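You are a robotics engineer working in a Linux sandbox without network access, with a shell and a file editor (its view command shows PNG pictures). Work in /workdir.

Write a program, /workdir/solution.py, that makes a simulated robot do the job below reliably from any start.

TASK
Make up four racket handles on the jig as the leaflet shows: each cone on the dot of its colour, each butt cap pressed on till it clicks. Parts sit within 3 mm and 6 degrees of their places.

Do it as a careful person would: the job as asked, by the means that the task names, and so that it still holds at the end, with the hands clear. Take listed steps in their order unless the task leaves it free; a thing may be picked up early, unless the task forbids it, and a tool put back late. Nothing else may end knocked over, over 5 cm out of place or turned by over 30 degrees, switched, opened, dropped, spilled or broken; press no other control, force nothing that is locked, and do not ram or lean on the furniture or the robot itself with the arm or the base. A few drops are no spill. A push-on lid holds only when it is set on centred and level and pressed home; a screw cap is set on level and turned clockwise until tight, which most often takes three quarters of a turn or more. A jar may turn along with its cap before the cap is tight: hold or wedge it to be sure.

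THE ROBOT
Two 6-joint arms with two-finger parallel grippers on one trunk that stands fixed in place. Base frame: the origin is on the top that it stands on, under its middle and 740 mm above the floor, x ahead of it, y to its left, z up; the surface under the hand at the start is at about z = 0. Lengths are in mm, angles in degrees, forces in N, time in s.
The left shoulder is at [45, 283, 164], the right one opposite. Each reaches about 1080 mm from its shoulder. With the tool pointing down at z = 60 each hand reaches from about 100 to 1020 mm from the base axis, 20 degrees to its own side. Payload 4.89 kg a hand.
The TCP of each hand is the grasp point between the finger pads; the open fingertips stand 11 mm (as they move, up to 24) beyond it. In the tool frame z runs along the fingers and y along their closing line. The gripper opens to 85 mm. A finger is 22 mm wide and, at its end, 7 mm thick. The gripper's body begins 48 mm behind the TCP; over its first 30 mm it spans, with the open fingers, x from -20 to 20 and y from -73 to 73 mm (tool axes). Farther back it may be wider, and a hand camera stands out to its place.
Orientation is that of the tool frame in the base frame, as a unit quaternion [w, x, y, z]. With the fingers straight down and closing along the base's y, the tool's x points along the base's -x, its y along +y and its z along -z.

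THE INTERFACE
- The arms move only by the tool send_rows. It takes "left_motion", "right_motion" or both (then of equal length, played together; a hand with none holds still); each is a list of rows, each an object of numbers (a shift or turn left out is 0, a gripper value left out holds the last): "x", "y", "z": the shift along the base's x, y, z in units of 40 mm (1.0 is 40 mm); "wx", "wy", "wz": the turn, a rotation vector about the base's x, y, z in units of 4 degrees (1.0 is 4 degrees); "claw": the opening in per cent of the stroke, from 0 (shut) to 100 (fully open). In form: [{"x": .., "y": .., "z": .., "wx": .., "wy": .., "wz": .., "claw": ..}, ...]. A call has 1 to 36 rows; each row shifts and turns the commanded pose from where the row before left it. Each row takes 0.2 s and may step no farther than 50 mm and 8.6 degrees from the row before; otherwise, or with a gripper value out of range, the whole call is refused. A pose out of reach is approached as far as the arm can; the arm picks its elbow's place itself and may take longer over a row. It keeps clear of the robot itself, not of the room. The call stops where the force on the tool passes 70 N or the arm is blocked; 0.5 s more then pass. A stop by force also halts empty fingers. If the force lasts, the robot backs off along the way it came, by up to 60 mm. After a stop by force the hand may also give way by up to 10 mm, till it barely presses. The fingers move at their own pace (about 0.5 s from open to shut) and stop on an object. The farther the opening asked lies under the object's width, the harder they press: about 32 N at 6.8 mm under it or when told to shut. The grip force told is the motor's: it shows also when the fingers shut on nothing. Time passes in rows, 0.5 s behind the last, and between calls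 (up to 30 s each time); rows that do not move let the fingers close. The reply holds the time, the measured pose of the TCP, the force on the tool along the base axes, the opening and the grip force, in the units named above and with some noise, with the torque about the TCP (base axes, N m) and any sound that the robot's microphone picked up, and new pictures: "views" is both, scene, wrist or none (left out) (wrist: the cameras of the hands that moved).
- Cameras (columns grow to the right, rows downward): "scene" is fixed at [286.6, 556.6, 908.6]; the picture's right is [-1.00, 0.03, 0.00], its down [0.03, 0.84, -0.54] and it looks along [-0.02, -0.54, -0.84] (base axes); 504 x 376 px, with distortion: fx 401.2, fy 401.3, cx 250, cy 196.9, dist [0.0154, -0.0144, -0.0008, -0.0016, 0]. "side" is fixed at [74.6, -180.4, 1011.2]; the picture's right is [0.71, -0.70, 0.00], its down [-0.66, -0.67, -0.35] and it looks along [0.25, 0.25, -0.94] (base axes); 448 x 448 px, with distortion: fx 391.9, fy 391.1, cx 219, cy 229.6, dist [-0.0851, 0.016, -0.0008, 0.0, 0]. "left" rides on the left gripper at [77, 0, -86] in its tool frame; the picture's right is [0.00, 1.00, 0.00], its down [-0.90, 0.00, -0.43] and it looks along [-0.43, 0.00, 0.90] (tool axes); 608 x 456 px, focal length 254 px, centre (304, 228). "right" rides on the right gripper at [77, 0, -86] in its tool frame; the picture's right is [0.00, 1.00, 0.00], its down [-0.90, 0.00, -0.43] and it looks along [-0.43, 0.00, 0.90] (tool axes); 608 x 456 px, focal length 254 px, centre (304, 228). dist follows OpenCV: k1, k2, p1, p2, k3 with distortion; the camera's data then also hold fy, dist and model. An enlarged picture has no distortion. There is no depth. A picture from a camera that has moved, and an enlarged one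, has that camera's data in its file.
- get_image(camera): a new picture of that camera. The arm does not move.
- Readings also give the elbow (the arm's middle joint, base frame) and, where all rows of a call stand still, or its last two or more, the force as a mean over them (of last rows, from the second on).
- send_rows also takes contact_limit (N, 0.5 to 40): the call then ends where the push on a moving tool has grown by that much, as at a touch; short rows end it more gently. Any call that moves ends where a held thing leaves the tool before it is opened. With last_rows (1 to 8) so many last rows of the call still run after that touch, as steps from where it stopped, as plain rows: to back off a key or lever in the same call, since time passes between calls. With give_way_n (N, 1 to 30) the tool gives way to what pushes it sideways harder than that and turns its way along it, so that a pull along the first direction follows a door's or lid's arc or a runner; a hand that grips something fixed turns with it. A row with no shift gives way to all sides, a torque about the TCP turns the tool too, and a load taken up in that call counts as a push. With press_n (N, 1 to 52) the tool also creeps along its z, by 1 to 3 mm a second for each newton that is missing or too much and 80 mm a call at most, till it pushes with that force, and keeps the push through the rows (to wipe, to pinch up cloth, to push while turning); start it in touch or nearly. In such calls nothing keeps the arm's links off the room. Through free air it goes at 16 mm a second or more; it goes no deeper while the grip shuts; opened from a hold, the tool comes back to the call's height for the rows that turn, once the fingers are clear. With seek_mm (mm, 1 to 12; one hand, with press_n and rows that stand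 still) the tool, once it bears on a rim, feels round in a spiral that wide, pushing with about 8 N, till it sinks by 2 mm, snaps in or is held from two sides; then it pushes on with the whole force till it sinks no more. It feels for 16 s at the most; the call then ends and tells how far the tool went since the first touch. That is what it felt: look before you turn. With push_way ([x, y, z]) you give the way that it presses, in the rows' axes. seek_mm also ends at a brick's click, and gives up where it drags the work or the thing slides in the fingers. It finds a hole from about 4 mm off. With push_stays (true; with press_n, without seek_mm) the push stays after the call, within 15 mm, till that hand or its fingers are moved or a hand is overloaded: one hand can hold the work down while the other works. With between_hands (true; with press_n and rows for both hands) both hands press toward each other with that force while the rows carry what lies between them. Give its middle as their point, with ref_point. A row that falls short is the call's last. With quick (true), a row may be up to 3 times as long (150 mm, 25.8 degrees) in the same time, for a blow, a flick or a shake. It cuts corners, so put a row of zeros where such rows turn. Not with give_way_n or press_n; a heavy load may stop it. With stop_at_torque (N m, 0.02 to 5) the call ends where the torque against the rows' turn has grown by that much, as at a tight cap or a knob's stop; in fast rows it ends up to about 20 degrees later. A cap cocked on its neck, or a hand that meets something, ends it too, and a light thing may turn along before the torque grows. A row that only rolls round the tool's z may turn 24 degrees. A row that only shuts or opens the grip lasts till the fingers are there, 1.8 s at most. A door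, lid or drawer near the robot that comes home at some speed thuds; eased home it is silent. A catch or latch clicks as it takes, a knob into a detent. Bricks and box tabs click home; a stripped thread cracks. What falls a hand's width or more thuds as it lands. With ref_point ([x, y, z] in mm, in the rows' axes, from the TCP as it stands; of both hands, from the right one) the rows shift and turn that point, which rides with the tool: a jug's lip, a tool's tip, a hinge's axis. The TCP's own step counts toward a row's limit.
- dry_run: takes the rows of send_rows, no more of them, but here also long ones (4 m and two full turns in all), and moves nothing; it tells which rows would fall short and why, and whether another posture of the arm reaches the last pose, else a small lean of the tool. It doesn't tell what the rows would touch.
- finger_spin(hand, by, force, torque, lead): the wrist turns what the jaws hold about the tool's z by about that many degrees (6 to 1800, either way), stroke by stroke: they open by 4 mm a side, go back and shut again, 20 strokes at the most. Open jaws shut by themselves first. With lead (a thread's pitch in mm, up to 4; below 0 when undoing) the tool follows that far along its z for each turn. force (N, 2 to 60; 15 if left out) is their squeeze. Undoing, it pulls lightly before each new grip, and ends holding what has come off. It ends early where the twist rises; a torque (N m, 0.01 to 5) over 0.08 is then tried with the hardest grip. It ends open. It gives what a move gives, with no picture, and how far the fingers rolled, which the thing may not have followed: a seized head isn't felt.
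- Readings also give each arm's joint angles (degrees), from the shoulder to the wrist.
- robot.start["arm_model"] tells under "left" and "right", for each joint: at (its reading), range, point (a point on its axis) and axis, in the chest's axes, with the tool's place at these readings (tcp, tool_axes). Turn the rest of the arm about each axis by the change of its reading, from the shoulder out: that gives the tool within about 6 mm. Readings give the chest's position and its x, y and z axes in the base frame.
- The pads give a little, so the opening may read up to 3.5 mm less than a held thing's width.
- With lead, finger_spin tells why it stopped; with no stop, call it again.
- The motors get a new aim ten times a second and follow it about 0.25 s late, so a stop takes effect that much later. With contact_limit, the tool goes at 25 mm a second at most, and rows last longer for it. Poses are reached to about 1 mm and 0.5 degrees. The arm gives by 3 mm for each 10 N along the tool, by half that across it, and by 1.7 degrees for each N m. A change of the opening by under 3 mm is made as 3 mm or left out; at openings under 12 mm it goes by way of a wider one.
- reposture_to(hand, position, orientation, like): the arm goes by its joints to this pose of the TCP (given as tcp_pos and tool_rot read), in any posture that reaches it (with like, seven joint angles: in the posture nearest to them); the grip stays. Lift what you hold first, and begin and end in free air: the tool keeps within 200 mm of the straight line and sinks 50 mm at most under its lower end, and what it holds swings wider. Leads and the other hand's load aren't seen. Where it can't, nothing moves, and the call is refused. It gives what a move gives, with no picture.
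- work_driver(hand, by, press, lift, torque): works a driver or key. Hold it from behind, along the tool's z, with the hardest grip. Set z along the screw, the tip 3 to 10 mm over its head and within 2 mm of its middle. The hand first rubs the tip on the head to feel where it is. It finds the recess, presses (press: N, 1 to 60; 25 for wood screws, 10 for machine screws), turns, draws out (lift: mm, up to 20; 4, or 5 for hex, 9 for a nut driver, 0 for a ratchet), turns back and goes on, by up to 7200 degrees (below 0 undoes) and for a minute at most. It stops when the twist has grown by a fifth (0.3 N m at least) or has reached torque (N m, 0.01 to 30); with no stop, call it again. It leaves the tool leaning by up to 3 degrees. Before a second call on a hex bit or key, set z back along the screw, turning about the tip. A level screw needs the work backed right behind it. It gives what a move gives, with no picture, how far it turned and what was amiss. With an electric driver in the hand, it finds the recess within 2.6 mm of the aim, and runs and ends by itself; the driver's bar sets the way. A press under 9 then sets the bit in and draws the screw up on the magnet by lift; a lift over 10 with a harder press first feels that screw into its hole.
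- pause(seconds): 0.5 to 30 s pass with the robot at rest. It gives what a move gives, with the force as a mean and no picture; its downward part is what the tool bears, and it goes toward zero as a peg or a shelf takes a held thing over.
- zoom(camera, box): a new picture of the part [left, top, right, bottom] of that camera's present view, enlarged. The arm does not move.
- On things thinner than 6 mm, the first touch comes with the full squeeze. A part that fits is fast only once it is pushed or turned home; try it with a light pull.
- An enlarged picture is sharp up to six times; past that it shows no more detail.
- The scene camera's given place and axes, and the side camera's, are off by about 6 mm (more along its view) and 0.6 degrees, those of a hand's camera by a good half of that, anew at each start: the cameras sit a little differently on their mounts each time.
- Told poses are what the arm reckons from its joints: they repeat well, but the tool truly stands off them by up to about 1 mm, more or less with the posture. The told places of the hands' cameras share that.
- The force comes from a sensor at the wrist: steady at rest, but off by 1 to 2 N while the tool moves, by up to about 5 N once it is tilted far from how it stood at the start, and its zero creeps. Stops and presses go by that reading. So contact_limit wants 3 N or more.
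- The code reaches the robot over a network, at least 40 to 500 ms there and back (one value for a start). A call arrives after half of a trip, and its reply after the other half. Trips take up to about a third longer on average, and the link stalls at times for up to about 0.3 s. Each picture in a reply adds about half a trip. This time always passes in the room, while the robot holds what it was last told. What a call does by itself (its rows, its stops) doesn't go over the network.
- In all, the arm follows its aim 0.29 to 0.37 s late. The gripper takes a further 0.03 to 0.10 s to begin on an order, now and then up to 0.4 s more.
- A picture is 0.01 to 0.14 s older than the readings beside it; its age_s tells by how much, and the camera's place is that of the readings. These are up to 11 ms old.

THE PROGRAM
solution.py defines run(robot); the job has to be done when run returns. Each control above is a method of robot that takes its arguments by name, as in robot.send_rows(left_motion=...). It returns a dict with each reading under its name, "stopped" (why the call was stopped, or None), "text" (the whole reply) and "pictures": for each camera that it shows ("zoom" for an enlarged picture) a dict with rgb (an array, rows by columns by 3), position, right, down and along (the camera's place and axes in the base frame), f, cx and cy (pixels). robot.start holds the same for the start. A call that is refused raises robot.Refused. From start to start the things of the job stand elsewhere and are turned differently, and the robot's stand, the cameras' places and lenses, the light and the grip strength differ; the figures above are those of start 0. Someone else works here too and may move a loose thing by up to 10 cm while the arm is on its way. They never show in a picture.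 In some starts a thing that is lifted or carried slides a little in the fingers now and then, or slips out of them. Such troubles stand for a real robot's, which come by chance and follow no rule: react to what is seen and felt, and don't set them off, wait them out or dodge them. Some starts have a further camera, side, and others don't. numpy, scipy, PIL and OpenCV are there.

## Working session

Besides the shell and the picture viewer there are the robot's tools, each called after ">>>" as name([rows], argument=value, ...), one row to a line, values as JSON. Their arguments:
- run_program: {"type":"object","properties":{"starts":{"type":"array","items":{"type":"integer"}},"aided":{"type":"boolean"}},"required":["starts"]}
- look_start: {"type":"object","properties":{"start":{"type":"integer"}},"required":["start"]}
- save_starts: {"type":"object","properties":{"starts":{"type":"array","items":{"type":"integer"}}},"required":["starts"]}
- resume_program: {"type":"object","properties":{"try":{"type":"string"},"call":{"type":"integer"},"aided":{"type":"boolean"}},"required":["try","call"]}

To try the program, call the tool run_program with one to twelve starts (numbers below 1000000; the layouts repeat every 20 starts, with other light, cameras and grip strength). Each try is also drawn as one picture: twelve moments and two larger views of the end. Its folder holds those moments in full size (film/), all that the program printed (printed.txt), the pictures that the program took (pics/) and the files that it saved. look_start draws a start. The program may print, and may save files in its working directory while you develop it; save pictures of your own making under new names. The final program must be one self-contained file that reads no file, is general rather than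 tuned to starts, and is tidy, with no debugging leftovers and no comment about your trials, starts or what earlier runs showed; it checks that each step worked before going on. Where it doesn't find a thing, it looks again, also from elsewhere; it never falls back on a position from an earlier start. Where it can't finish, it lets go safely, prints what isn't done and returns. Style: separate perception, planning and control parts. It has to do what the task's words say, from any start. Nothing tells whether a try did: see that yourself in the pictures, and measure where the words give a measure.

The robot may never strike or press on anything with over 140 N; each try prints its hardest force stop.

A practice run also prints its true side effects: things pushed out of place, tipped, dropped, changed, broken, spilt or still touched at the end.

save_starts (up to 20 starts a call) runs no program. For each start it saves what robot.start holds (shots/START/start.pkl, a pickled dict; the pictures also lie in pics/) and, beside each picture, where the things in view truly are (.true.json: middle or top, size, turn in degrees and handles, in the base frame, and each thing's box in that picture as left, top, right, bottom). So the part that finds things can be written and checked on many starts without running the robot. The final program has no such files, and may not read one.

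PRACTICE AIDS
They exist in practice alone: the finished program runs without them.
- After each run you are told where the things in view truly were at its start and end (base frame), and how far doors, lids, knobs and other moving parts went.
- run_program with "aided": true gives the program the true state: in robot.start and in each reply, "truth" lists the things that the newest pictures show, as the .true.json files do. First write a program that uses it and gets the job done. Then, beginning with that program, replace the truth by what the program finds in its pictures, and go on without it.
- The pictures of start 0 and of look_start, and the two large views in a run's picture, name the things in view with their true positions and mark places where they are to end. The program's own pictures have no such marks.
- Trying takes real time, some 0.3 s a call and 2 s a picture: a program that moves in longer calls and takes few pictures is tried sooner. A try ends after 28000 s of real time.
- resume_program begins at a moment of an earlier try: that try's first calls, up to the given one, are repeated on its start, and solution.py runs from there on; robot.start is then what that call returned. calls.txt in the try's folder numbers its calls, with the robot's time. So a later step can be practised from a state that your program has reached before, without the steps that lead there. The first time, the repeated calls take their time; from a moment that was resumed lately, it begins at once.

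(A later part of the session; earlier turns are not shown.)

>>> run_program(starts=[72,67,70,40,73,74,75,76,77,78])

```text
start 72: the program ran to its end; ended at 905 s after 444 calls; force stops 0; side effects: none; picture: runs/024_start72/film.png
truly, at the start (base frame, mm): handle jig middle [147.0, 156.0, 61.0], turned 173.0 degrees; handle cone middle [313.0, -296.0, 33.0], turned -153.0 degrees; wooden handle middle [234.0, 337.0, 83.0], turned 95.0 degrees; handle cone middle [336.0, -149.0, 25.0], turned 152.0 degrees; wooden handle middle [234.0, 265.0, 83.0], turned 102.0 degrees; handle cone middle [400.0, -242.0, 33.0], turned 46.0 degrees; wooden handle middle [314.0, 336.0, 83.0], turned 95.0 degrees; handle cone middle [337.0, -233.0, 33.0], turned -94.0 degrees; wooden handle middle [313.0, 265.0, 83.0], turned 89.0 degrees; butt cap middle [244.0, -330.0, 12.0], turned -174.0 degrees; butt cap middle [207.0, -227.0, 16.0], turned 12.0 degrees; butt cap middle [262.0, -165.0, 14.0], turned -89.0 degrees; butt cap middle [398.0, -185.0, 16.0], turned 89.0 degrees; handle leaflet middle [568.0, -38.0, 133.0], turned -90.0 degrees; cone board middle [300.0, -245.0, 17.0], turned -90.0 degrees; red t-shirt middle [317.0, -544.0, 32.0], its own corners (two of the hem, then the upper outer ends) [[396.0, -540.0, 1.0], [324.0, -548.0, 1.0], [268.0, -446.0, 1.0], [372.0, -621.0, 1.0]], the middle of its top edge [233.0, -522.0, 5.0], 21% lying open
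truly, at the end (base frame, mm): handle jig middle [147.0, 156.0, 61.0], turned 173.0 degrees; handle cone middle [251.0, 144.0, 51.0], turned -98.0 degrees; wooden handle middle [251.0, 144.0, 139.0], turned 83.0 degrees; handle cone middle [181.0, 152.0, 51.0], turned -162.0 degrees; wooden handle middle [181.0, 152.0, 139.0], turned 83.0 degrees; handle cone middle [112.0, 160.0, 51.0], turned 92.0 degrees; wooden handle middle [43.0, 169.0, 139.0], turned 128.0 degrees; handle cone middle [43.0, 169.0, 51.0], turned 57.0 degrees; wooden handle middle [112.0, 160.0, 139.0], turned 83.0 degrees; butt cap middle [112.0, 160.0, 212.0], turned 38.0 degrees; butt cap middle [251.0, 144.0, 211.0], turned 38.0 degrees; butt cap middle [181.0, 152.0, 211.0], turned -97.0 degrees; butt cap middle [43.0, 169.0, 211.0], turned 128.0 degrees
All four handles are made up.

start 67: the program ran to its end; ended at 789 s after 422 calls; force stops 0; side effects: none; picture: runs/024_start67/film.png
truly, at the start (base frame, mm): handle jig middle [151.0, 44.0, 61.0], turned -100.0 degrees; handle cone middle [210.0, -147.0, 25.0], turned -19.0 degrees; wooden handle middle [204.0, 330.0, 83.0], turned 86.0 degrees; handle cone middle [276.0, -223.0, 33.0], turned -56.0 degrees; wooden handle middle [198.0, 258.0, 83.0], turned 86.0 degrees; handle cone middle [306.0, -285.0, 33.0], turned 56.0 degrees; wooden handle middle [283.0, 324.0, 83.0], turned 86.0 degrees; handle cone middle [320.0, -160.0, 25.0], turned 154.0 degrees; wooden handle middle [278.0, 252.0, 83.0], turned 86.0 degrees; butt cap middle [152.0, -209.0, 16.0], turned 90.0 degrees; butt cap middle [157.0, -361.0, 8.0], turned -133.0 degrees; butt cap middle [200.0, -229.0, 16.0], turned 168.0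 degrees; butt cap middle [207.0, -281.0, 16.0], turned 90.0 degrees; handle leaflet middle [519.0, 17.0, 133.0], turned -88.0 degrees; cone board middle [250.0, -245.0, 17.0], turned -90.0 degrees; red t-shirt middle [267.0, -544.0, 32.0], its own corners (two of the hem, then the upper outer ends) [[346.0, -540.0, 1.0], [274.0, -548.0, 1.0], [218.0, -446.0, 1.0], [322.0, -621.0, 1.0]], the middle of its top edge [183.0, -522.0, 5.0], 21% lying open
truly, at the end (base frame, mm): handle jig middle [151.0, 44.0, 61.0], turned -100.0 degrees; handle cone middle [170.0, 148.0, 51.0], turned 16.0 degrees; wooden handle middle [169.0, 148.0, 139.0], turned 80.0 degrees; handle cone middle [157.0, 79.0, 51.0], turned 19.0 degrees; wooden handle middle [145.0, 10.0, 139.0], turned 80.0 degrees; handle cone middle [145.0, 10.0, 51.0], turned 115.0 degrees; wooden handle middle [133.0, -59.0, 139.0], turned 80.0 degrees; handle cone middle [132.0, -60.0, 51.0], turned 140.0 degrees; wooden handle middle [157.0, 79.0, 139.0], turned 80.0 degrees; butt cap middle [133.0, -59.0, 211.0], turned 80.0 degrees; butt cap middle [169.0, 148.0, 211.0], turned 80.0 degrees; butt cap middle [145.0, 10.0, 211.0], turned 170.0 degrees; butt cap middle [157.0, 79.0, 211.0], turned 124.0 degrees
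All four handles are made up.

start 70: the program ran to its end; ended at 849 s after 467 calls; force stops 0; side effects: none; picture: runs/024_start70/film.png
truly, at the start (base frame, mm): handle jig middle [282.0, 54.0, 61.0], turned -123.0 degrees; handle cone middle [454.0, -175.0, 33.0], turned 133.0 degrees; wooden handle middle [344.0, 375.0, 83.0], turned 93.0 degrees; handle cone middle [372.0, -201.0, 33.0], turned -7.0 degrees; wooden handle middle [347.0, 303.0, 83.0], turned 43.0 degrees; handle cone middle [483.0, -245.0, 33.0], turned -152.0 degrees; wooden handle middle [424.0, 379.0, 83.0], turned 91.0 degrees; handle cone middle [408.0, -159.0, 33.0], turned 90.0 degrees; wooden handle middle [427.0, 307.0, 83.0], turned 87.0 degrees; butt cap middle [311.0, -134.0, 16.0], turned -162.0 degrees; butt cap middle [325.0, -281.0, 12.0], turned 85.0 degrees; butt cap middle [362.0, -121.0, 16.0], turned 170.0 degrees; butt cap middle [417.0, -114.0, 13.0], turned -92.0 degrees; handle leaflet middle [649.0, 87.0, 133.0], turned -91.0 degrees; handle board middle [386.0, 341.0, 22.0], turned -87.0 degrees; cone board middle [400.0, -195.0, 17.0], turned -90.0 degrees
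truly, at the end (base frame, mm): handle jig middle [282.0, 54.0, 61.0], turned -123.0 degrees; handle cone middle [340.0, 142.0, 51.0], turned 163.0 degrees; wooden handle middle [263.0, 25.0, 139.0], turned 12.0 degrees; handle cone middle [301.0, 83.0, 51.0], turned 35.0 degrees; wooden handle middle [224.0, -34.0, 139.0], turned -33.0 degrees; handle cone middle [263.0, 25.0, 51.0], turned 72.0 degrees; wooden handle middle [340.0, 142.0, 139.0], turned 56.0 degrees; handle cone middle [224.0, -34.0, 51.0], turned 125.0 degrees; wooden handle middle [301.0, 83.0, 139.0], turned 56.0 degrees; butt cap middle [263.0, 25.0, 211.0], turned -169.0 degrees; butt cap middle [224.0, -34.0, 211.0], turned -33.0 degrees; butt cap middle [340.0, 142.0, 211.0], turned -169.0 degrees; butt cap middle [301.0, 83.0, 211.0], turned -79.0 degrees
Trouble: the fingers have missed the blue cone
All four handles are made up.

start 40: the program ran to its end; ended at 837 s after 450 calls; force stops 0; side effects: none; picture: runs/024_start40/film.png
truly, at the start (base frame, mm): handle jig middle [260.0, 75.0, 61.0], turned -90.0 degrees; handle cone middle [416.0, -161.0, 33.0], turned 6.0 degrees; wooden handle middle [290.0, 381.0, 83.0], turned 90.0 degrees; handle cone middle [308.0, -238.0, 33.0], turned 64.0 degrees; wooden handle middle [290.0, 309.0, 83.0], turned 90.0 degrees; handle cone middle [337.0, -106.0, 25.0], turned -144.0 degrees; wooden handle middle [370.0, 381.0, 83.0], turned 90.0 degrees; handle cone middle [336.0, -162.0, 33.0], turned 124.0 degrees; wooden handle middle [370.0, 309.0, 83.0], turned 90.0 degrees; butt cap middle [246.0, -143.0, 16.0], turned -72.0 degrees; butt cap middle [244.0, -264.0, 16.0], turned -162.0 degrees; butt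 cap middle [414.0, -211.0, 16.0], turned -2.0 degrees; butt cap middle [402.0, -261.0, 16.0], turned 74.0 degrees; handle leaflet middle [607.0, 71.0, 133.0], turned -89.0 degrees; handle board middle [330.0, 345.0, 22.0], turned -90.0 degrees; red t-shirt middle [367.0, -494.0, 32.0], its own corners (two of the hem, then the upper outer ends) [[446.0, -490.0, 1.0], [374.0, -498.0, 1.0], [318.0, -396.0, 1.0], [422.0, -571.0, 1.0]], the middle of its top edge [283.0, -472.0, 5.0], 21% lying open
truly, at the end (base frame, mm): handle jig middle [260.0, 75.0, 61.0], turned -90.0 degrees; handle cone middle [260.0, 180.0, 51.0], turned 47.0 degrees; wooden handle middle [260.0, -30.0, 139.0], turned 90.0 degrees; handle cone middle [260.0, 110.0, 51.0], turned 109.0 degrees; wooden handle middle [260.0, 40.0, 139.0], turned 90.0 degrees; handle cone middle [260.0, 40.0, 51.0], turned -126.0 degrees; wooden handle middle [260.0, 180.0, 139.0], turned 45.0 degrees; handle cone middle [260.0, -30.0, 51.0], turned 155.0 degrees; wooden handle middle [260.0, 110.0, 139.0], turned 90.0 degrees; butt cap middle [260.0, -30.0, 211.0], turned -90.0 degrees; butt cap middle [260.0, 180.0, 211.0], turned -134.0 degrees; butt cap middle [260.0, 40.0, 211.0], turned 0.0 degrees; butt cap middle [260.0, 110.0, 211.0], turned 90.0 degrees
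Trouble: the fingers have missed the butt cap
All four handles are made up.

start 73: the program ran to its end; ended at 811 s after 432 calls; force stops 0; side effects: none; picture: runs/024_start73/film.png
truly, at the start (base frame, mm): handle jig middle [167.0, 168.0, 61.0], turned 5.0 degrees; handle cone middle [330.0, -251.0, 33.0], turned 8.0 degrees; wooden handle middle [292.0, 380.0, 83.0], turned 91.0 degrees; handle cone middle [266.0, -213.0, 33.0], turned 7.0 degrees; wooden handle middle [293.0, 308.0, 83.0], turned 91.0 degrees; handle cone middle [388.0, -231.0, 33.0], turned 90.0 degrees; wooden handle middle [372.0, 381.0, 83.0], turned 91.0 degrees; handle cone middle [340.0, -138.0, 33.0], turned 88.0 degrees; wooden handle middle [373.0, 309.0, 83.0], turned 91.0 degrees; butt cap middle [195.0, -176.0, 16.0], turned -153.0 degrees; butt cap middle [206.0, -248.0, 16.0], turned -169.0 degrees; butt cap middle [397.0, -101.0, 8.0], turned 18.0 degrees; butt cap middle [250.0, -113.0, 13.0], turned -98.0 degrees; handle leaflet middle [562.0, -4.0, 133.0], turned -92.0 degrees; handle board middle [332.0, 344.0, 22.0], turned -89.0 degrees; cone board middle [300.0, -195.0, 17.0], turned -90.0 degrees
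truly, at the end (base frame, mm): handle jig middle [167.0, 168.0, 61.0], turned 5.0 degrees; handle cone middle [62.0, 159.0, 51.0], turned 84.0 degrees; wooden handle middle [202.0, 172.0, 139.0], turned 95.0 degrees; handle cone middle [132.0, 165.0, 51.0], turned 51.0 degrees; wooden handle middle [272.0, 177.0, 139.0], turned 95.0 degrees; handle cone middle [202.0, 171.0, 51.0], turned 151.0 degrees; wooden handle middle [62.0, 158.0, 139.0], turned 5.0 degrees; handle cone middle [272.0, 178.0, 51.0], turned 123.0 degrees; wooden handle middle [132.0, 165.0, 139.0], turned 96.0 degrees; butt cap middle [132.0, 165.0, 211.0], turned -175.0 degrees; butt cap middle [272.0, 177.0, 211.0], turned -128.0 degrees; butt cap middle [62.0, 158.0, 212.0], turned 6.0 degrees; butt cap middle [202.0, 172.0, 211.0], turned -86.0 degrees
All four handles are made up.

start 74: the program ran to its end; ended at 1024 s after 461 calls; force stops 0; side effects: none; picture: runs/024_start74/film.png
truly, at the start (base frame, mm): handle jig middle [167.0, 50.0, 61.0], turned -109.0 degrees; handle cone middle [304.0, -249.0, 33.0], turned 9.0 degrees; wooden handle middle [194.0, 351.0, 83.0], turned 111.0 degrees; handle cone middle [280.0, -95.0, 10.0], turned -179.0 degrees; wooden handle middle [220.0, 284.0, 83.0], turned 111.0 degrees; handle cone middle [302.0, -201.0, 33.0], turned 4.0 degrees; wooden handle middle [268.0, 380.0, 83.0], turned 111.0 degrees; handle cone middle [251.0, -192.0, 33.0], turned -87.0 degrees; wooden handle middle [294.0, 313.0, 83.0], turned 111.0 degrees; butt cap middle [352.0, -173.0, 16.0], turned -59.0 degrees; butt cap middle [152.0, -231.0, 16.0], turned 90.0 degrees; butt cap middle [227.0, -135.0, 16.0], turned 31.0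 degrees; butt cap middle [205.0, -217.0, 16.0], turned -99.0 degrees; handle leaflet middle [500.0, 51.0, 133.0], turned -90.0 degrees; cone board middle [250.0, -195.0, 17.0], turned -90.0 degrees; red t-shirt middle [267.0, -494.0, 32.0], its own corners (two of the hem, then the upper outer ends) [[346.0, -490.0, 1.0], [274.0, -498.0, 1.0], [218.0, -396.0, 1.0], [322.0, -571.0, 1.0]], the middle of its top edge [183.0, -472.0, 5.0], 21% lying open
truly, at the end (base frame, mm): handle jig middle [167.0, 50.0, 61.0], turned -109.0 degrees; handle cone middle [201.0, 150.0, 51.0], turned 63.0 degrees; wooden handle middle [178.0, 84.0, 139.0], turned 71.0 degrees; handle cone middle [179.0, 83.0, 51.0], turned -93.0 degrees; wooden handle middle [156.0, 17.0, 139.0], turned 116.0 degrees; handle cone middle [156.0, 17.0, 51.0], turned 78.0 degrees; wooden handle middle [201.0, 150.0, 139.0], turned 116.0 degrees; handle cone middle [133.0, -50.0, 51.0], turned 13.0 degrees; wooden handle middle [134.0, -49.0, 139.0], turned 26.0 degrees; butt cap middle [134.0, -49.0, 211.0], turned -64.0 degrees; butt cap middle [201.0, 150.0, 212.0], turned 116.0 degrees; butt cap middle [156.0, 17.0, 211.0], turned 26.0 degrees; butt cap middle [178.0, 83.0, 212.0], turned -109.0 degrees; unwinder leaflet middle [529.0, -365.0, 813.0], turned -90.0 degrees
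Trouble: the fingers have missed the butt cap
All four handles are made up.

start 75: the program ran to its end; ended at 785 s after 436 calls; force stops 0; side effects: none; picture: runs/024_start75/film.png
truly, at the start (base frame, mm): handle jig middle [318.0, -114.0, 61.0], turned 26.0 degrees; handle cone middle [387.0, -247.0, 25.0], turned 176.0 degrees; wooden handle middle [362.0, 235.0, 83.0], turned 84.0 degrees; handle cone middle [466.0, -286.0, 33.0], turned 75.0 degrees; wooden handle middle [355.0, 163.0, 83.0], turned 84.0 degrees; handle cone middle [491.0, -345.0, 33.0], turned 87.0 degrees; wooden handle middle [442.0, 227.0, 83.0], turned 84.0 degrees; handle cone middle [406.0, -359.0, 33.0], turned -67.0 degrees; wooden handle middle [435.0, 155.0, 83.0], turned 84.0 degrees; butt cap middle [302.0, -309.0, 16.0], turned 90.0 degrees; butt cap middle [369.0, -433.0, 12.0], turned 55.0 degrees; butt cap middle [353.0, -335.0, 16.0], turned 68.0 degrees; butt cap middle [357.0, -381.0, 16.0], turned 90.0 degrees; handle leaflet middle [661.0, -106.0, 133.0], turned -90.0 degrees; red t-shirt middle [417.0, -644.0, 32.0], its own corners (two of the hem, then the upper outer ends) [[496.0, -640.0, 1.0], [424.0, -648.0, 1.0], [368.0, -546.0, 1.0], [472.0, -721.0, 1.0]], the middle of its top edge [333.0, -622.0, 5.0], 21% lying open; cone board middle [400.0, -345.0, 17.0], turned -90.0 degrees
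truly, at the end (base frame, mm): handle jig middle [318.0, -114.0, 61.0], turned 26.0 degrees; handle cone middle [224.0, -160.0, 51.0], turned -160.0 degrees; wooden handle middle [350.0, -98.0, 139.0], turned 71.0 degrees; handle cone middle [287.0, -129.0, 51.0], turned 116.0 degrees; wooden handle middle [286.0, -129.0, 139.0], turned 26.0 degrees; handle cone middle [350.0, -98.0, 51.0], turned 136.0 degrees; wooden handle middle [412.0, -67.0, 139.0], turned 72.0 degrees; handle cone middle [413.0, -67.0, 51.0], turned -8.0 degrees; wooden handle middle [224.0, -161.0, 139.0], turned 71.0 degrees; butt cap middle [412.0, -67.0, 211.0], turned 117.0 degrees; butt cap middle [224.0, -161.0, 211.0], turned 116.0 degrees; butt cap middle [350.0, -98.0, 211.0], turned 71.0 degrees; butt cap middle [286.0, -129.0, 211.0], turned 116.0 degrees
All four handles are made up.

start 76: the program ran to its end; ended at 776 s after 424 calls; force stops 0; side effects: none; picture: runs/024_start76/film.png
truly, at the start (base frame, mm): handle jig middle [321.0, 215.0, 61.0], turned -18.0 degrees; handle cone middle [488.0, -85.0, 33.0], turned -4.0 degrees; wooden handle middle [340.0, 431.0, 83.0], turned 90.0 degrees; handle cone middle [425.0, -116.0, 33.0], turned -88.0 degrees; wooden handle middle [340.0, 359.0, 83.0], turned 90.0 degrees; handle cone middle [472.0, -194.0, 33.0], turned 56.0 degrees; wooden handle middle [420.0, 431.0, 83.0], turned 90.0 degrees; handle cone middle [409.0, -58.0, 25.0], turned -29.0 degrees; wooden handle middle [420.0, 359.0, 83.0], turned 90.0 degrees; butt cap middle [250.0, -103.0, 8.0], turned -7.0 degrees; butt cap middle [290.0, -162.0, 16.0], turned -177.0 degrees; butt cap middle [374.0, -149.0, 16.0], turned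 58.0 degrees; butt cap middle [353.0, -48.0, 8.0], turned -85.0 degrees; handle board middle [380.0, 395.0, 22.0], turned -90.0 degrees; cone board middle [400.0, -145.0, 17.0], turned -90.0 degrees; towel middle [405.0, 679.0, 22.0], its own corners [[314.0, 662.0, 4.0], [368.0, 728.0, 4.0], [354.0, 763.0, 13.0], [534.0, 588.0, 10.0]], 25% lying open
truly, at the end (base frame, mm): handle jig middle [321.0, 215.0, 61.0], turned -18.0 degrees; handle cone middle [221.0, 247.0, 51.0], turned 33.0 degrees; wooden handle middle [288.0, 226.0, 139.0], turned 27.0 degrees; handle cone middle [287.0, 226.0, 51.0], turned -55.0 degrees; wooden handle middle [421.0, 183.0, 139.0], turned 72.0 degrees; handle cone middle [355.0, 204.0, 51.0], turned 56.0 degrees; wooden handle middle [221.0, 247.0, 139.0], turned 72.0 degrees; handle cone middle [421.0, 183.0, 51.0], turned -15.0 degrees; wooden handle middle [355.0, 205.0, 139.0], turned 72.0 degrees; butt cap middle [221.0, 247.0, 211.0], turned 72.0 degrees; butt cap middle [288.0, 226.0, 211.0], turned -153.0 degrees; butt cap middle [421.0, 183.0, 211.0], turned 72.0 degrees; butt cap middle [355.0, 205.0, 212.0], turned -63.0 degrees
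All four handles are made up.

start 77: the program ran to its end; ended at 834 s after 453 calls; force stops 0; side effects: none; picture: runs/024_start77/film.png
truly, at the start (base frame, mm): handle jig middle [210.0, 175.0, 61.0], turned -90.0 degrees; handle cone middle [300.0, -4.0, 25.0], turned -157.0 degrees; wooden handle middle [240.0, 481.0, 83.0], turned 90.0 degrees; handle cone middle [351.0, -155.0, 33.0], turned -63.0 degrees; wooden handle middle [240.0, 409.0, 83.0], turned 90.0 degrees; handle cone middle [360.0, -39.0, 33.0], turned -144.0 degrees; wooden handle middle [320.0, 481.0, 83.0], turned 90.0 degrees; handle cone middle [308.0, -59.0, 33.0], turned 90.0 degrees; wooden handle middle [320.0, 409.0, 83.0], turned 90.0 degrees; butt cap middle [413.0, -8.0, 12.0], turned -94.0 degrees; butt cap middle [202.0, -131.0, 16.0], turned 90.0 degrees; butt cap middle [245.0, -39.0, 16.0], turned 122.0 degrees; butt cap middle [257.0, -131.0, 16.0], turned 90.0 degrees; handle leaflet middle [564.0, 145.0, 133.0], turned -88.0 degrees; cone board middle [300.0, -95.0, 17.0], turned -90.0 degrees; handle board middle [280.0, 445.0, 22.0], turned -90.0 degrees
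truly, at the end (base frame, mm): handle jig middle [210.0, 175.0, 61.0], turned -90.0 degrees; handle cone middle [210.0, 280.0, 51.0], turned -135.0 degrees; wooden handle middle [210.0, 280.0, 139.0], turned 44.0 degrees; handle cone middle [210.0, 210.0, 51.0], turned -33.0 degrees; wooden handle middle [210.0, 210.0, 139.0], turned -179.0 degrees; handle cone middle [210.0, 140.0, 51.0], turned -135.0 degrees; wooden handle middle [210.0, 140.0, 139.0], turned -180.0 degrees; handle cone middle [210.0, 70.0, 51.0], turned 94.0 degrees; wooden handle middle [210.0, 70.0, 139.0], turned 0.0 degrees; butt cap middle [210.0, 70.0, 211.0], turned -135.0 degrees; butt cap middle [210.0, 280.0, 211.0], turned 136.0 degrees; butt cap middle [210.0, 210.0, 211.0], turned 136.0 degrees; butt cap middle [210.0, 140.0, 211.0], turned 90.0 degrees
Trouble: the butt cap has slipped out of the fingers
All four handles are made up.

start 78: the program ran to its end; ended at 884 s after 430 calls; force stops 0; side effects: none; picture: runs/024_start78/film.png
truly, at the start (base frame, mm): handle jig middle [160.0, -25.0, 61.0], turned -90.0 degrees; handle cone middle [288.0, -248.0, 33.0], turned 156.0 degrees; wooden handle middle [190.0, 281.0, 83.0], turned 90.0 degrees; handle cone middle [287.0, -350.0, 33.0], turned 34.0 degrees; wooden handle middle [190.0, 209.0, 83.0], turned 90.0 degrees; handle cone middle [342.0, -349.0, 33.0], turned -161.0 degrees; wooden handle middle [270.0, 281.0, 83.0], turned 90.0 degrees; handle cone middle [226.0, -195.0, 25.0], turned 108.0 degrees; wooden handle middle [270.0, 209.0, 83.0], turned 90.0 degrees; butt cap middle [199.0, -369.0, 16.0], turned -3.0 degrees; butt cap middle [101.0, -236.0, 8.0], turned -87.0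 degrees; butt cap middle [302.0, -198.0, 8.0], turned -154.0 degrees; butt cap middle [213.0, -297.0, 16.0], turned -103.0 degrees; handle leaflet middle [507.0, -47.0, 133.0], turned -89.0 degrees; red t-shirt middle [267.0, -594.0, 32.0], its own corners (two of the hem, then the upper outer ends) [[346.0, -590.0, 1.0], [274.0, -598.0, 1.0], [218.0, -496.0, 1.0], [322.0, -671.0, 1.0]], the middle of its top edge [183.0, -572.0, 5.0], 21% lying open
truly, at the end (base frame, mm): handle jig middle [160.0, -25.0, 61.0], turned -90.0 degrees; handle cone middle [160.0, 80.0, 51.0], turned 171.0 degrees; wooden handle middle [160.0, -130.0, 139.0], turned 90.0 degrees; handle cone middle [160.0, 10.0, 51.0], turned 29.0 degrees; wooden handle middle [160.0, 10.0, 139.0], turned 90.0 degrees; handle cone middle [160.0, -60.0, 51.0], turned -167.0 degrees; wooden handle middle [160.0, 80.0, 139.0], turned 90.0 degrees; handle cone middle [160.0, -130.0, 51.0], turned 100.0 degrees; wooden handle middle [160.0, -60.0, 139.0], turned 45.0 degrees; butt cap middle [160.0, -130.0, 211.0], turned 0.0 degrees; butt cap middle [160.0, 80.0, 211.0], turned -90.0 degrees; butt cap middle [160.0, -60.0, 212.0], turned 180.0 degrees; butt cap middle [160.0, 10.0, 211.0], turned -89.0 degrees
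All four handles are made up.
```

```bash
cd /workdir && ls runs | tail -12 && python dev/ins.py 024 2>&1 | tail -30; ls runs/024_start77 | head -80; cat runs/024_start77/printed.txt
```

```text
023_start71
023_start72
024_start40
024_start67
024_start70
024_start72
024_start73
024_start74
024_start75
024_start76
024_start77
024_start78
('butt cap', 'upright', 'plumb') 40 first ok 40 finally ok 40 shift [0.6 1.1 1.6]
('cone', 'tilted', 'lean') 2 first ok 0 finally ok 2 shift [0. 0. 0.]
       024_start70 [(0, 0.4, 120.3), (1, 2.1, 25.1)]
       024_start74 [(0, 0.2, 120.4), (1, 2.2, 25.2)]
('cone', 'upright', 'plumb') 38 first ok 37 finally ok 38 shift [0.5 1.  1.4]
       024_start72 [(0, 0.3, 109.5), (1, 0.9, 28.4)]
('handle', 'upright', 'lean') 1 first ok 1 finally ok 1 shift [0.8 0.8 0.8]
('handle', 'upright', 'plumb') 39 first ok 38 finally ok 39 shift [0.4 0.8 1.2]
       024_start75 [(0, 0.4, 129.0), (1, 0.4, 63.6)]
calls.txt
cases.pkl
film
film.png
log.txt
o016_survey.jpg
o061_survey.jpg
o066_examine.jpg
o076_held.jpg
o086_seated.jpg
o090_examine.jpg
o100_held.jpg
o108_seated.jpg
o112_examine.jpg
o122_held.jpg
o131_seated.jpg
o135_examine.jpg
o146_held.jpg
o154_seated.jpg
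o165_survey.jpg
o170_examine.jpg
o181_held.jpg
o189_seated.jpg
o193_examine.jpg
o203_held.jpg
o207_held.jpg
o215_seated.jpg
o219_examine.jpg
o229_held.jpg
o238_seated.jpg
o242_examine.jpg
o253_held.jpg
o262_seated.jpg
o273_survey.jpg
o278_examine.jpg
o298_survey.jpg
o303_examine.jpg
o314_held.jpg
o314_seated.jpg
o322_seated.jpg
o327_seated.jpg
o341_examine.jpg
o352_held.jpg
o352_seated.jpg
o360_seated.jpg
o365_seated.jpg
o379_examine.jpg
o390_held.jpg
o390_seated.jpg
o398_seated.jpg
o403_seated.jpg
o415_examine.jpg
o419_examine.jpg
o429_held.jpg
o429_seated.jpg
o436_seated.jpg
o441_seated.jpg
pics
printed.txt
rec.pkl
solution.py
Trouble: the butt cap has slipped out of the fingers
All four handles are made up.
```

View /workdir/runs/024_start77/film.png

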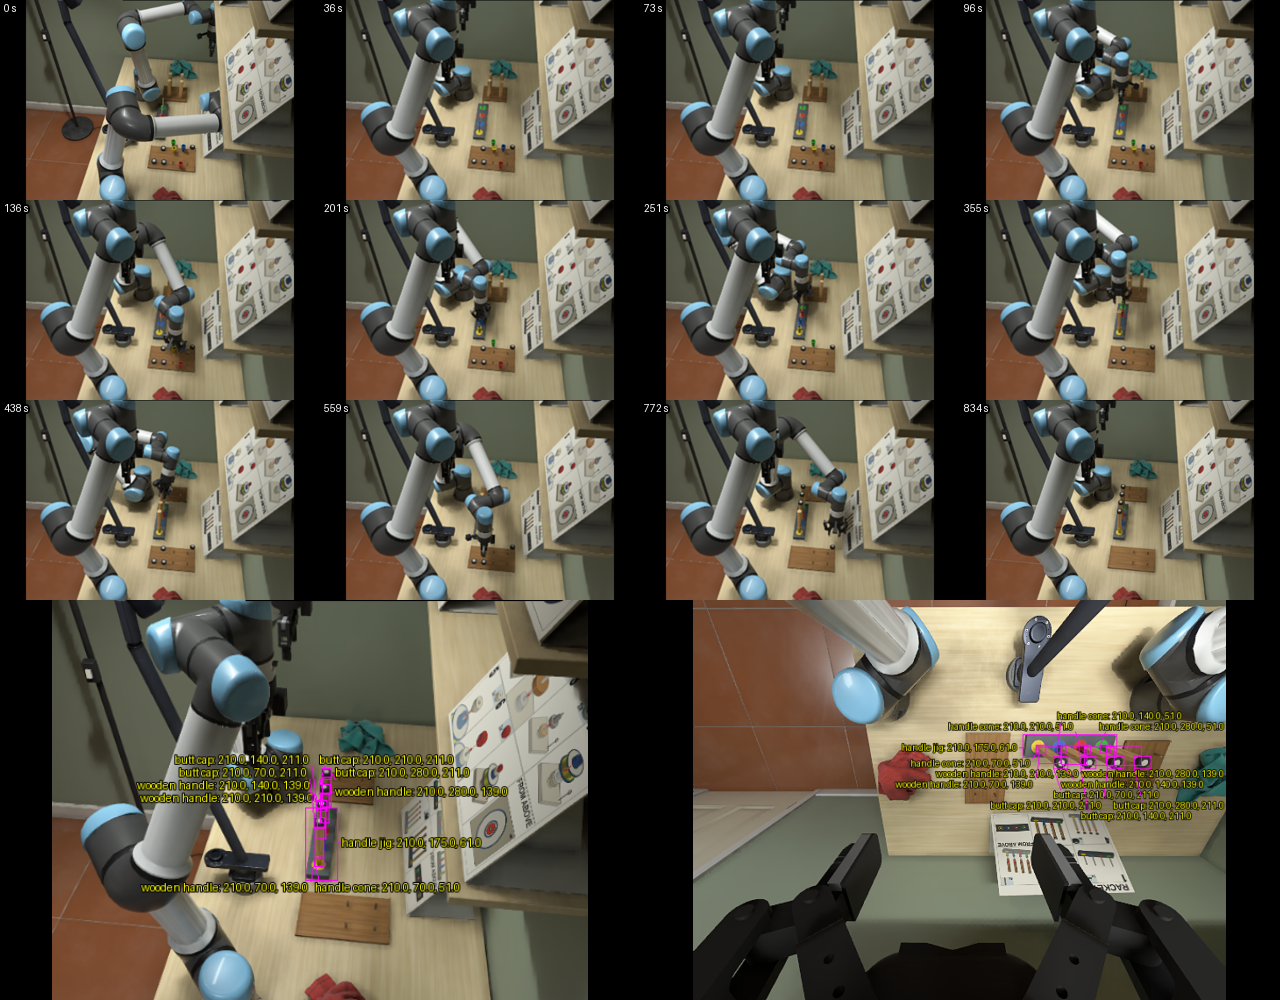

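```bash
cd /workdir && sed -n 328,640p src/b_perception.py
```

```text
def label_mismatch(view, area, cap):
    """From 0 to 1, how far the label is missing from a cap's top, or shows in its mouth."""
    sight = view.eye[:3, 3] - cap.centre
    facing = sight @ cap.pose[:3, 2] / length(sight)
    end = CAP.top * (facing > 0)
    middle, rim = (view.project(carry(cap.pose, np.vstack([ring(radius, end, 16) for radius in radii])))
                   for radii in ((2, 4, 5.5), (10, 11, 12.5)))
    ratio = np.median(sample(view.light, middle)) / (np.percentile(sample(view.light, rim), 70) + 0.01)
    visible = ramp(abs(facing), 0.15, 0.3) * sample(area, middle).mean()
    return abs(ramp(ratio, 1.35, 1.85) - (facing > 0)) * visible


def fit_resting(view, area, thing, reach, free_height=0.0, free_tilt=True):
    """The fit of a thing that rests on the bench."""
    tilt = free_tilt * (12 if thing.shape is CAP else 1.5 if thing.shape in PARTS else 0)
    fitted = fit(view, area, thing, (8, 8, free_height, tilt, tilt, 20), reach)
    if thing.shape is CAP:
        fitted.score *= 1 - 0.45 * label_mismatch(view, area, fitted)
    return fitted


def settle(view, thing, ground, least_tilt):
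    """The thing moved along the line of sight onto the ground; a slight tilt is taken for none."""
    pose, level = thing.pose, abs(thing.tilt - 90) > 90 - least_tilt
    if level:
        pose = (shift(*thing.centre) @ turn(z=heading(pose)) @ turn(x=180 * (thing.tilt > 90))
                @ shift(*-thing.shape.middle))
    corners = carry(pose, thing.shape.corners)
    foot = thing.centre if level else corners[corners[:, 2].argmin()]
    sight = thing.centre - view.eye[:3, 3]
    return replace(thing, pose=shift(*sight * (ground(foot) - corners[:, 2].min()) / sight[2]) @ pose)


def search(view, area, sought, low, high, ground, tilts, most):
    """Up to so many things like the one sought for each tilt, between two corners of the bench."""
    band = np.clip(sought.shape.width / 10, 2.5, 7)
    places = grid(low, high, band).reshape(-1, 3)
    places[:, 2] = ground(places)
    found = []
    for tilt in tilts:
        rough = guesses(view, area, sought, tilt, places, band)
        for _ in range(most):
            if rough:
                thing = fit_resting(view, area, rough[0], band)
                thing.score *= ramp(support(view, area, thing)[1], 0.3, 0.7)
                found.append(settle(view, thing, ground, 12) if thing.shape is CAP else thing)
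                apart = rough[0].distance(np.array([other.centre for other in rough])) > 6
                rough = [other for other, keep in zip(rough, apart) if keep]
    return found


def merit(thing):
    """A thing's score, less a little for attitudes that are seldom met."""
    propped = min(abs(thing.tilt - tilt) for tilt in thing.shape.tilts) > 14
    return thing.score - 0.12 * (thing.tilt > 45) - 0.1 * propped


def choose(views, areas, found, most, mirages):
    """The best of the things found, judged in all pictures, none of them inside another."""
    for thing in found:
        votes = []
        for view, area in zip(views, areas):
            if support(view, area, thing)[1] > 0.6:
                votes.append(fit_resting(view, area, thing, 5).score)
        thing.score = (2 * thing.score + sum(votes)) / (2 + len(votes))
        if any(other.label == thing.label and length(other.centre - thing.centre) < 15 for other in mirages):
            thing.score *= 0.6
    chosen = []
    for thing in sorted(found, key=merit, reverse=True):
        if len(chosen) < most and thing.score > 0.4 and all(
                min(other.distance(thing.centre), thing.distance(other.centre)) > 6 for other in chosen):
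            chosen.append(thing)
    return chosen


def borrows_edges(view, area, thing, bench):
    """Whether what looks like a toppled part is just the rim of the jig or of a board."""
    if thing.tilt < 45:
        return False
    rims = [edging(other) for other in [bench.jig] + bench.boards]
    return support(view, area * view.open_area(rims), thing)[0] < 0.55


def find_all(views, sought, most, bench, known, ground):
    """Looks all over the bench for things like the one sought; the known ones are passed over."""
    areas = [view.open_area(known) for view in views]
    found, chosen = [], []
    for tilts in (sought.shape.tilts[:1], sought.shape.tilts[1:]):
        if sum(thing.score > 0.75 for thing in chosen) < most:
            for view, area in zip(views, areas):
                more = search(view, area, sought, bench.low, bench.high, ground, tilts, most + 1)
                found += [thing for thing in more
                          if thing.score > 0.4 and not borrows_edges(view, area, thing, bench)]
            chosen = choose(views, areas, [replace(thing) for thing in found], most, bench.mirages)
    return chosen


def top_maps(views, tone, places):
    """For each picture, where on the bench's plane a tone shows, and where the picture sees it."""
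    pixels = [view.project(places) for view in views]
    return (np.array([sample(view.tone(tone), at) > 0.5 for view, at in zip(views, pixels)]),
            np.array([sample(view.open_area(), at) > 0.5 for view, at in zip(views, pixels)]))


def patches(mask, places, least):
    """The broad, connected patches of a map that have at least so many cells, the largest first."""
    mask = cv2.morphologyEx(mask.astype(np.uint8), cv2.MORPH_OPEN, BRUSH)
    count, labels = cv2.connectedComponents(mask)
    found = [places[labels == label][:, :2] for label in range(1, count)]
    return sorted((patch for patch in found if len(patch) >= least), key=len, reverse=True)


def measure_room(views, bench):
    """Finds how far the top reaches, and the leaflet and the heaps of cloth on it."""
    places = grid((-60, -900), (900, 900), 6)
    shows, seen = top_maps(views, "top", places)
    top = patches((shows & seen).any(0), places, 600)
    if not top:
        raise Trouble("the bench top is not in sight")
    top = np.vstack(top)
    back, wall = np.percentile(top[:, 0], (0.5, 99.5))
    right, left = np.percentile(top[:, 1], (0.3, 99.7))
    bench.low, bench.high = np.array([back, right]), np.array([wall, left])
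    on_top = ((places[..., :2] > bench.low) & (places[..., :2] < bench.high)).all(-1)
    bench.clutter = []
    shows, seen = top_maps(views, "grey", places)
    paper = cv2.morphologyEx((shows & seen).any(0).astype(np.uint8), cv2.MORPH_CLOSE, BRUSH)
    for sheet in patches(paper & on_top & (places[..., 0] > wall - 270), places, 900)[:1]:
        front = sheet[sheet[:, 0] < sheet[:, 0].min() + 36]
        middle = (front[:, 1].min() + front[:, 1].max()) / 2
        bench.clutter.append(Thing(LEAFLET, shift(front[:, 0].min(), middle) @ turn(y=-LEAFLET_SLOPE)))
    shows, seen = top_maps(views, "vivid", places)
    for heap in patches((shows | ~seen).all(0) & (shows & seen).any(0) & on_top, places, 200):
        middle, size, angle = cv2.minAreaRect(heap.astype(np.float32))
        x, y = np.maximum(np.array(size) / 2 - 20, 10)
        bench.clutter.append(Thing(Shape("heap", [block((-x, x), (-y, y), (0, 90))]),
                                   shift(*middle) @ turn(z=angle)))


def nearest_variant(thing, pose):
    """The thing with that one of its like poses which is turned least from the given pose."""
    variants = thing.variants()
    return replace(thing, pose=variants[np.argmax(variants[:, :3, 0] @ pose[:3, 0])])


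def read_dots(views, jig):
    """The colour of each station's dot."""
    shares = np.zeros((len(STATIONS), len(COLOURS)))
    for view, (i, x), (j, colour) in product(views, enumerate(STATIONS), enumerate(COLOURS)):
        rim = view.project(carry(jig.pose, ring(0.75 * DOT_RADIUS, JIG_TOP, x=x)))
        shares[i, j] += sample(view.tone(colour), rim).mean()
    dots = [COLOURS[j] for j in shares.argmax(1)]
    if len(set(dots)) < len(dots):
        raise Trouble("the colours of the dots are not clear")
    return dots


def face_tray(views, tray, parts):
    """The cone board, turned so that its pegs lie where the pictures show something standing."""
    def evidence(pose):
        total = 0.0
        for view, (x, y) in product(views, TRAY_PEGS):
            pixels = view.project(carry(pose, np.vstack([ring(3, z, 8, x, y) for z in (17, 25, 33)])))
            if sample(areas[view], pixels).min() > 0.5:
                spread = np.std(np.log(sample(view.light, pixels) + 0.02))
                total += min(spread, 0.2) - 0.08
        return total

    areas = {view: view.open_area(parts) for view in views}
    return replace(tray, pose=max(tray.variants(), key=evidence))


def survey(views, bench):
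    """Finds the jig, the boards and the loose parts, and tells whether all parts were seen well."""
    fixed = [Thing(POST, np.eye(4))] + bench.clutter
    jigs = find_all(views, Thing(JIG, None), 1, bench, fixed, flat)
    if not jigs:
        return False
    bench.jig = nearest_variant(jigs[0], (bench.jig or jigs[0]).pose)
    bench.dots = bench.dots or read_dots(views, bench.jig)
    known = fixed + bench.assembly() + [Thing(DOTS, bench.jig.pose)]
    trays = find_all(views, Thing(TRAY, None), 1, bench, known, flat)
    bench.boards = trays + find_all(views, Thing(RACK, None), 1, bench, known + trays, flat)
    bench.loose = []
    for shape in PARTS:
        wanted = [bench.seat(shape, station).colour for station in range(len(STATIONS))
                  if (shape, station) not in bench.seated]
        for colour in dict.fromkeys(wanted):
            bench.loose += find_all(views, Thing(shape, None, colour), wanted.count(colour),
                                    bench, known, bench.ground)
    bench.boards[:len(trays)] = [face_tray(views, tray, bench.loose) for tray in trays]
    return sum(part.score > 0.6 for part in bench.loose) + len(bench.seated) == len(PARTS) * len(STATIONS)


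def calibrate(camera, views, jig):
    """Learns the error of a camera's mount from pictures of the jig taken from several sides."""
    def mount(values):
        return shift(*values[:3]) @ turn(*values[3:6])

    def placed(values):
        return shift(*values[6:8]) @ jig.pose @ turn(z=values[8])

    def sighting(view):
        return view, view.open_area(), lambda values: inverse(view.told @ mount(values)) @ placed(values)

    sightings = [sighting(view) for view in views]
    values = adjust(sightings, jig, (4, 4, 4, 0.4, 0.4, 0.4, 8, 8, 2), 8)
    camera.mount = mount(values)
    jig = replace(jig, pose=placed(values))
    if min(support(view, area, jig)[0] for view, area, _ in sightings) < 0.5:
        camera.mount = np.eye(4)
        raise Trouble("the pictures of the jig do not agree")
    camera.calibrated = True


def track(view, thing, others, ground):
    """Updates a thing from a picture, looking round its old place if it is no longer there.

    Tells whether the picture shows it.
    """
    best = fit_resting(view, view.open_area(others, behind=thing), thing, 6)
    if thing.shape is CAP:
        best = settle(view, best, ground, 12)
    if best.score < 0.5:
        low, high = thing.centre[:2] - MOVED, thing.centre[:2] + MOVED
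        tilts = [tilt for tilt in thing.shape.tilts if tilt < 45 or abs(tilt - thing.tilt) < 20]
        found = search(view, view.open_area(others), thing, low, high, ground, tilts, 2)
        found = [other for other in found if other.score > 0.7 and length(other.centre - thing.centre) > 12]
        best = max([best] + found, key=merit)
    if best.score > 0.45:
        thing.pose, thing.score = nearest_variant(best, thing.pose).pose, best.score
    return best.score > 0.45


def in_sight(view, thing, others):
    """The share of a thing's outline that a picture can show."""
    return support(view, view.open_area(others, behind=thing), thing)[1]


def refresh(view, bench, focus):
    """Brings a thing up to date, and those round it that are seen well enough from above."""
    for thing in [bench.jig] + bench.boards + bench.loose:
        others = [other for other in bench.loose + bench.assembly() if other is not thing]
        sight = view.eye[:3, 3] - thing.centre
        near = thing.distance(focus.centre) < 140 and lean(sight / length(sight)) < 58
        if (near or thing is focus) and in_sight(view, thing, others) > 0.5:
            if thing.shape in PARTS:
                track(view, thing, others + [Thing(DOTS, bench.jig.pose)], bench.ground)
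            else:
                track(view, thing, others, flat)


def examine(view, part, bench):
    """Finds the exact pose of a loose part in an enlarged picture, however it has come to rest."""
    shape, part.examined = part.shape, True
    area = view.open_area([other for other in bench.loose + bench.assembly() if other is not part], part)
    low, high = part.centre[:2] - 10, part.centre[:2] + 10
    found = [fit_resting(view, area, part, 3)]
    found += search(view, area, part, low, high, bench.ground, [t for t in shape.tilts if t < 45], 1)
    upright = [thing for thing in found if thing.tilt < 45 and thing.score > 0.75]
    if not upright:
        found += search(view, area, part, low, high, bench.ground, [t for t in shape.tilts if t > 45], 1)
        end_for_end = shift(z=shape.top) @ turn(y=180)
        found += [fit_resting(view, area, replace(thing, pose=thing.pose @ end_for_end), 3)
                  for thing in found if abs(thing.tilt - 90) < 5]
    best = max(upright or found, key=lambda thing: merit(thing) + 0.03 * thing.pose[:3, 2] @ part.pose[:3, 2])
    best = fit_resting(view, area, best, 1.5, free_height=2.5)
    settled = settle(view, best, bench.ground, 7 if shape is CAP else 15)
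    tilted = 1 < settled.tilt < 179
    settled = fit_resting(view, area, settled, 2, free_height=tilted, free_tilt=tilted)
    if settled.score > best.score - 0.2:
        best = settle(view, settled, bench.ground, 1) if shape is CAP else settled
    if best.score < 0.5:
        bench.mirages.append(part)
        raise Trouble(f"the {part.label} is not where it was")
    part.pose, part.score = best.pose, best.score


def find_held(view, load, tool):
    """The held part in the tool frame; it may have slid or swung between the pads."""
    expected = tool @ load.pose
    area = view.open_area(behind=replace(load, pose=expected))
    pads = shift(z=fingertip(load.shape.width) - 8)
    found = []
    for slides, swings in (((0, -3, 4), (0,)), ((-4, 0, 5, 10, 16), (-24, -12, 0, 12, 24))):
        if not found or max(thing.score for thing in found) < 0.75:
            for slide, swing in product(slides, swings):
                pose = shift(z=-slide) @ tool @ pads @ turn(y=swing) @ inverse(pads) @ load.pose
                found.append(fit(view, area, replace(load, pose=pose), (3, 1, 3, 1, 4, 1), 3,
                                 tool, (tool @ pads)[:3, 3]))
    best = max(found, key=lambda thing: thing.score - length(difference(expected, thing.pose)[1]) / 250)
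    if best.score < 0.45:
        raise Trouble(f"the {load.label} cannot be made out in the fingers")
    return replace(best, pose=inverse(tool) @ best.pose)


def find_seated(view, seat, others):
    """A part on the jig as a picture shows it."""
    top = carry(seat.pose, np.array([0, 0, seat.shape.top]))[0]
    return fit(view, view.open_area(others, seat), seat, (1.5, 1.5, 1, 0.6, 0.6, 8), 2.5, pivot=top)
```

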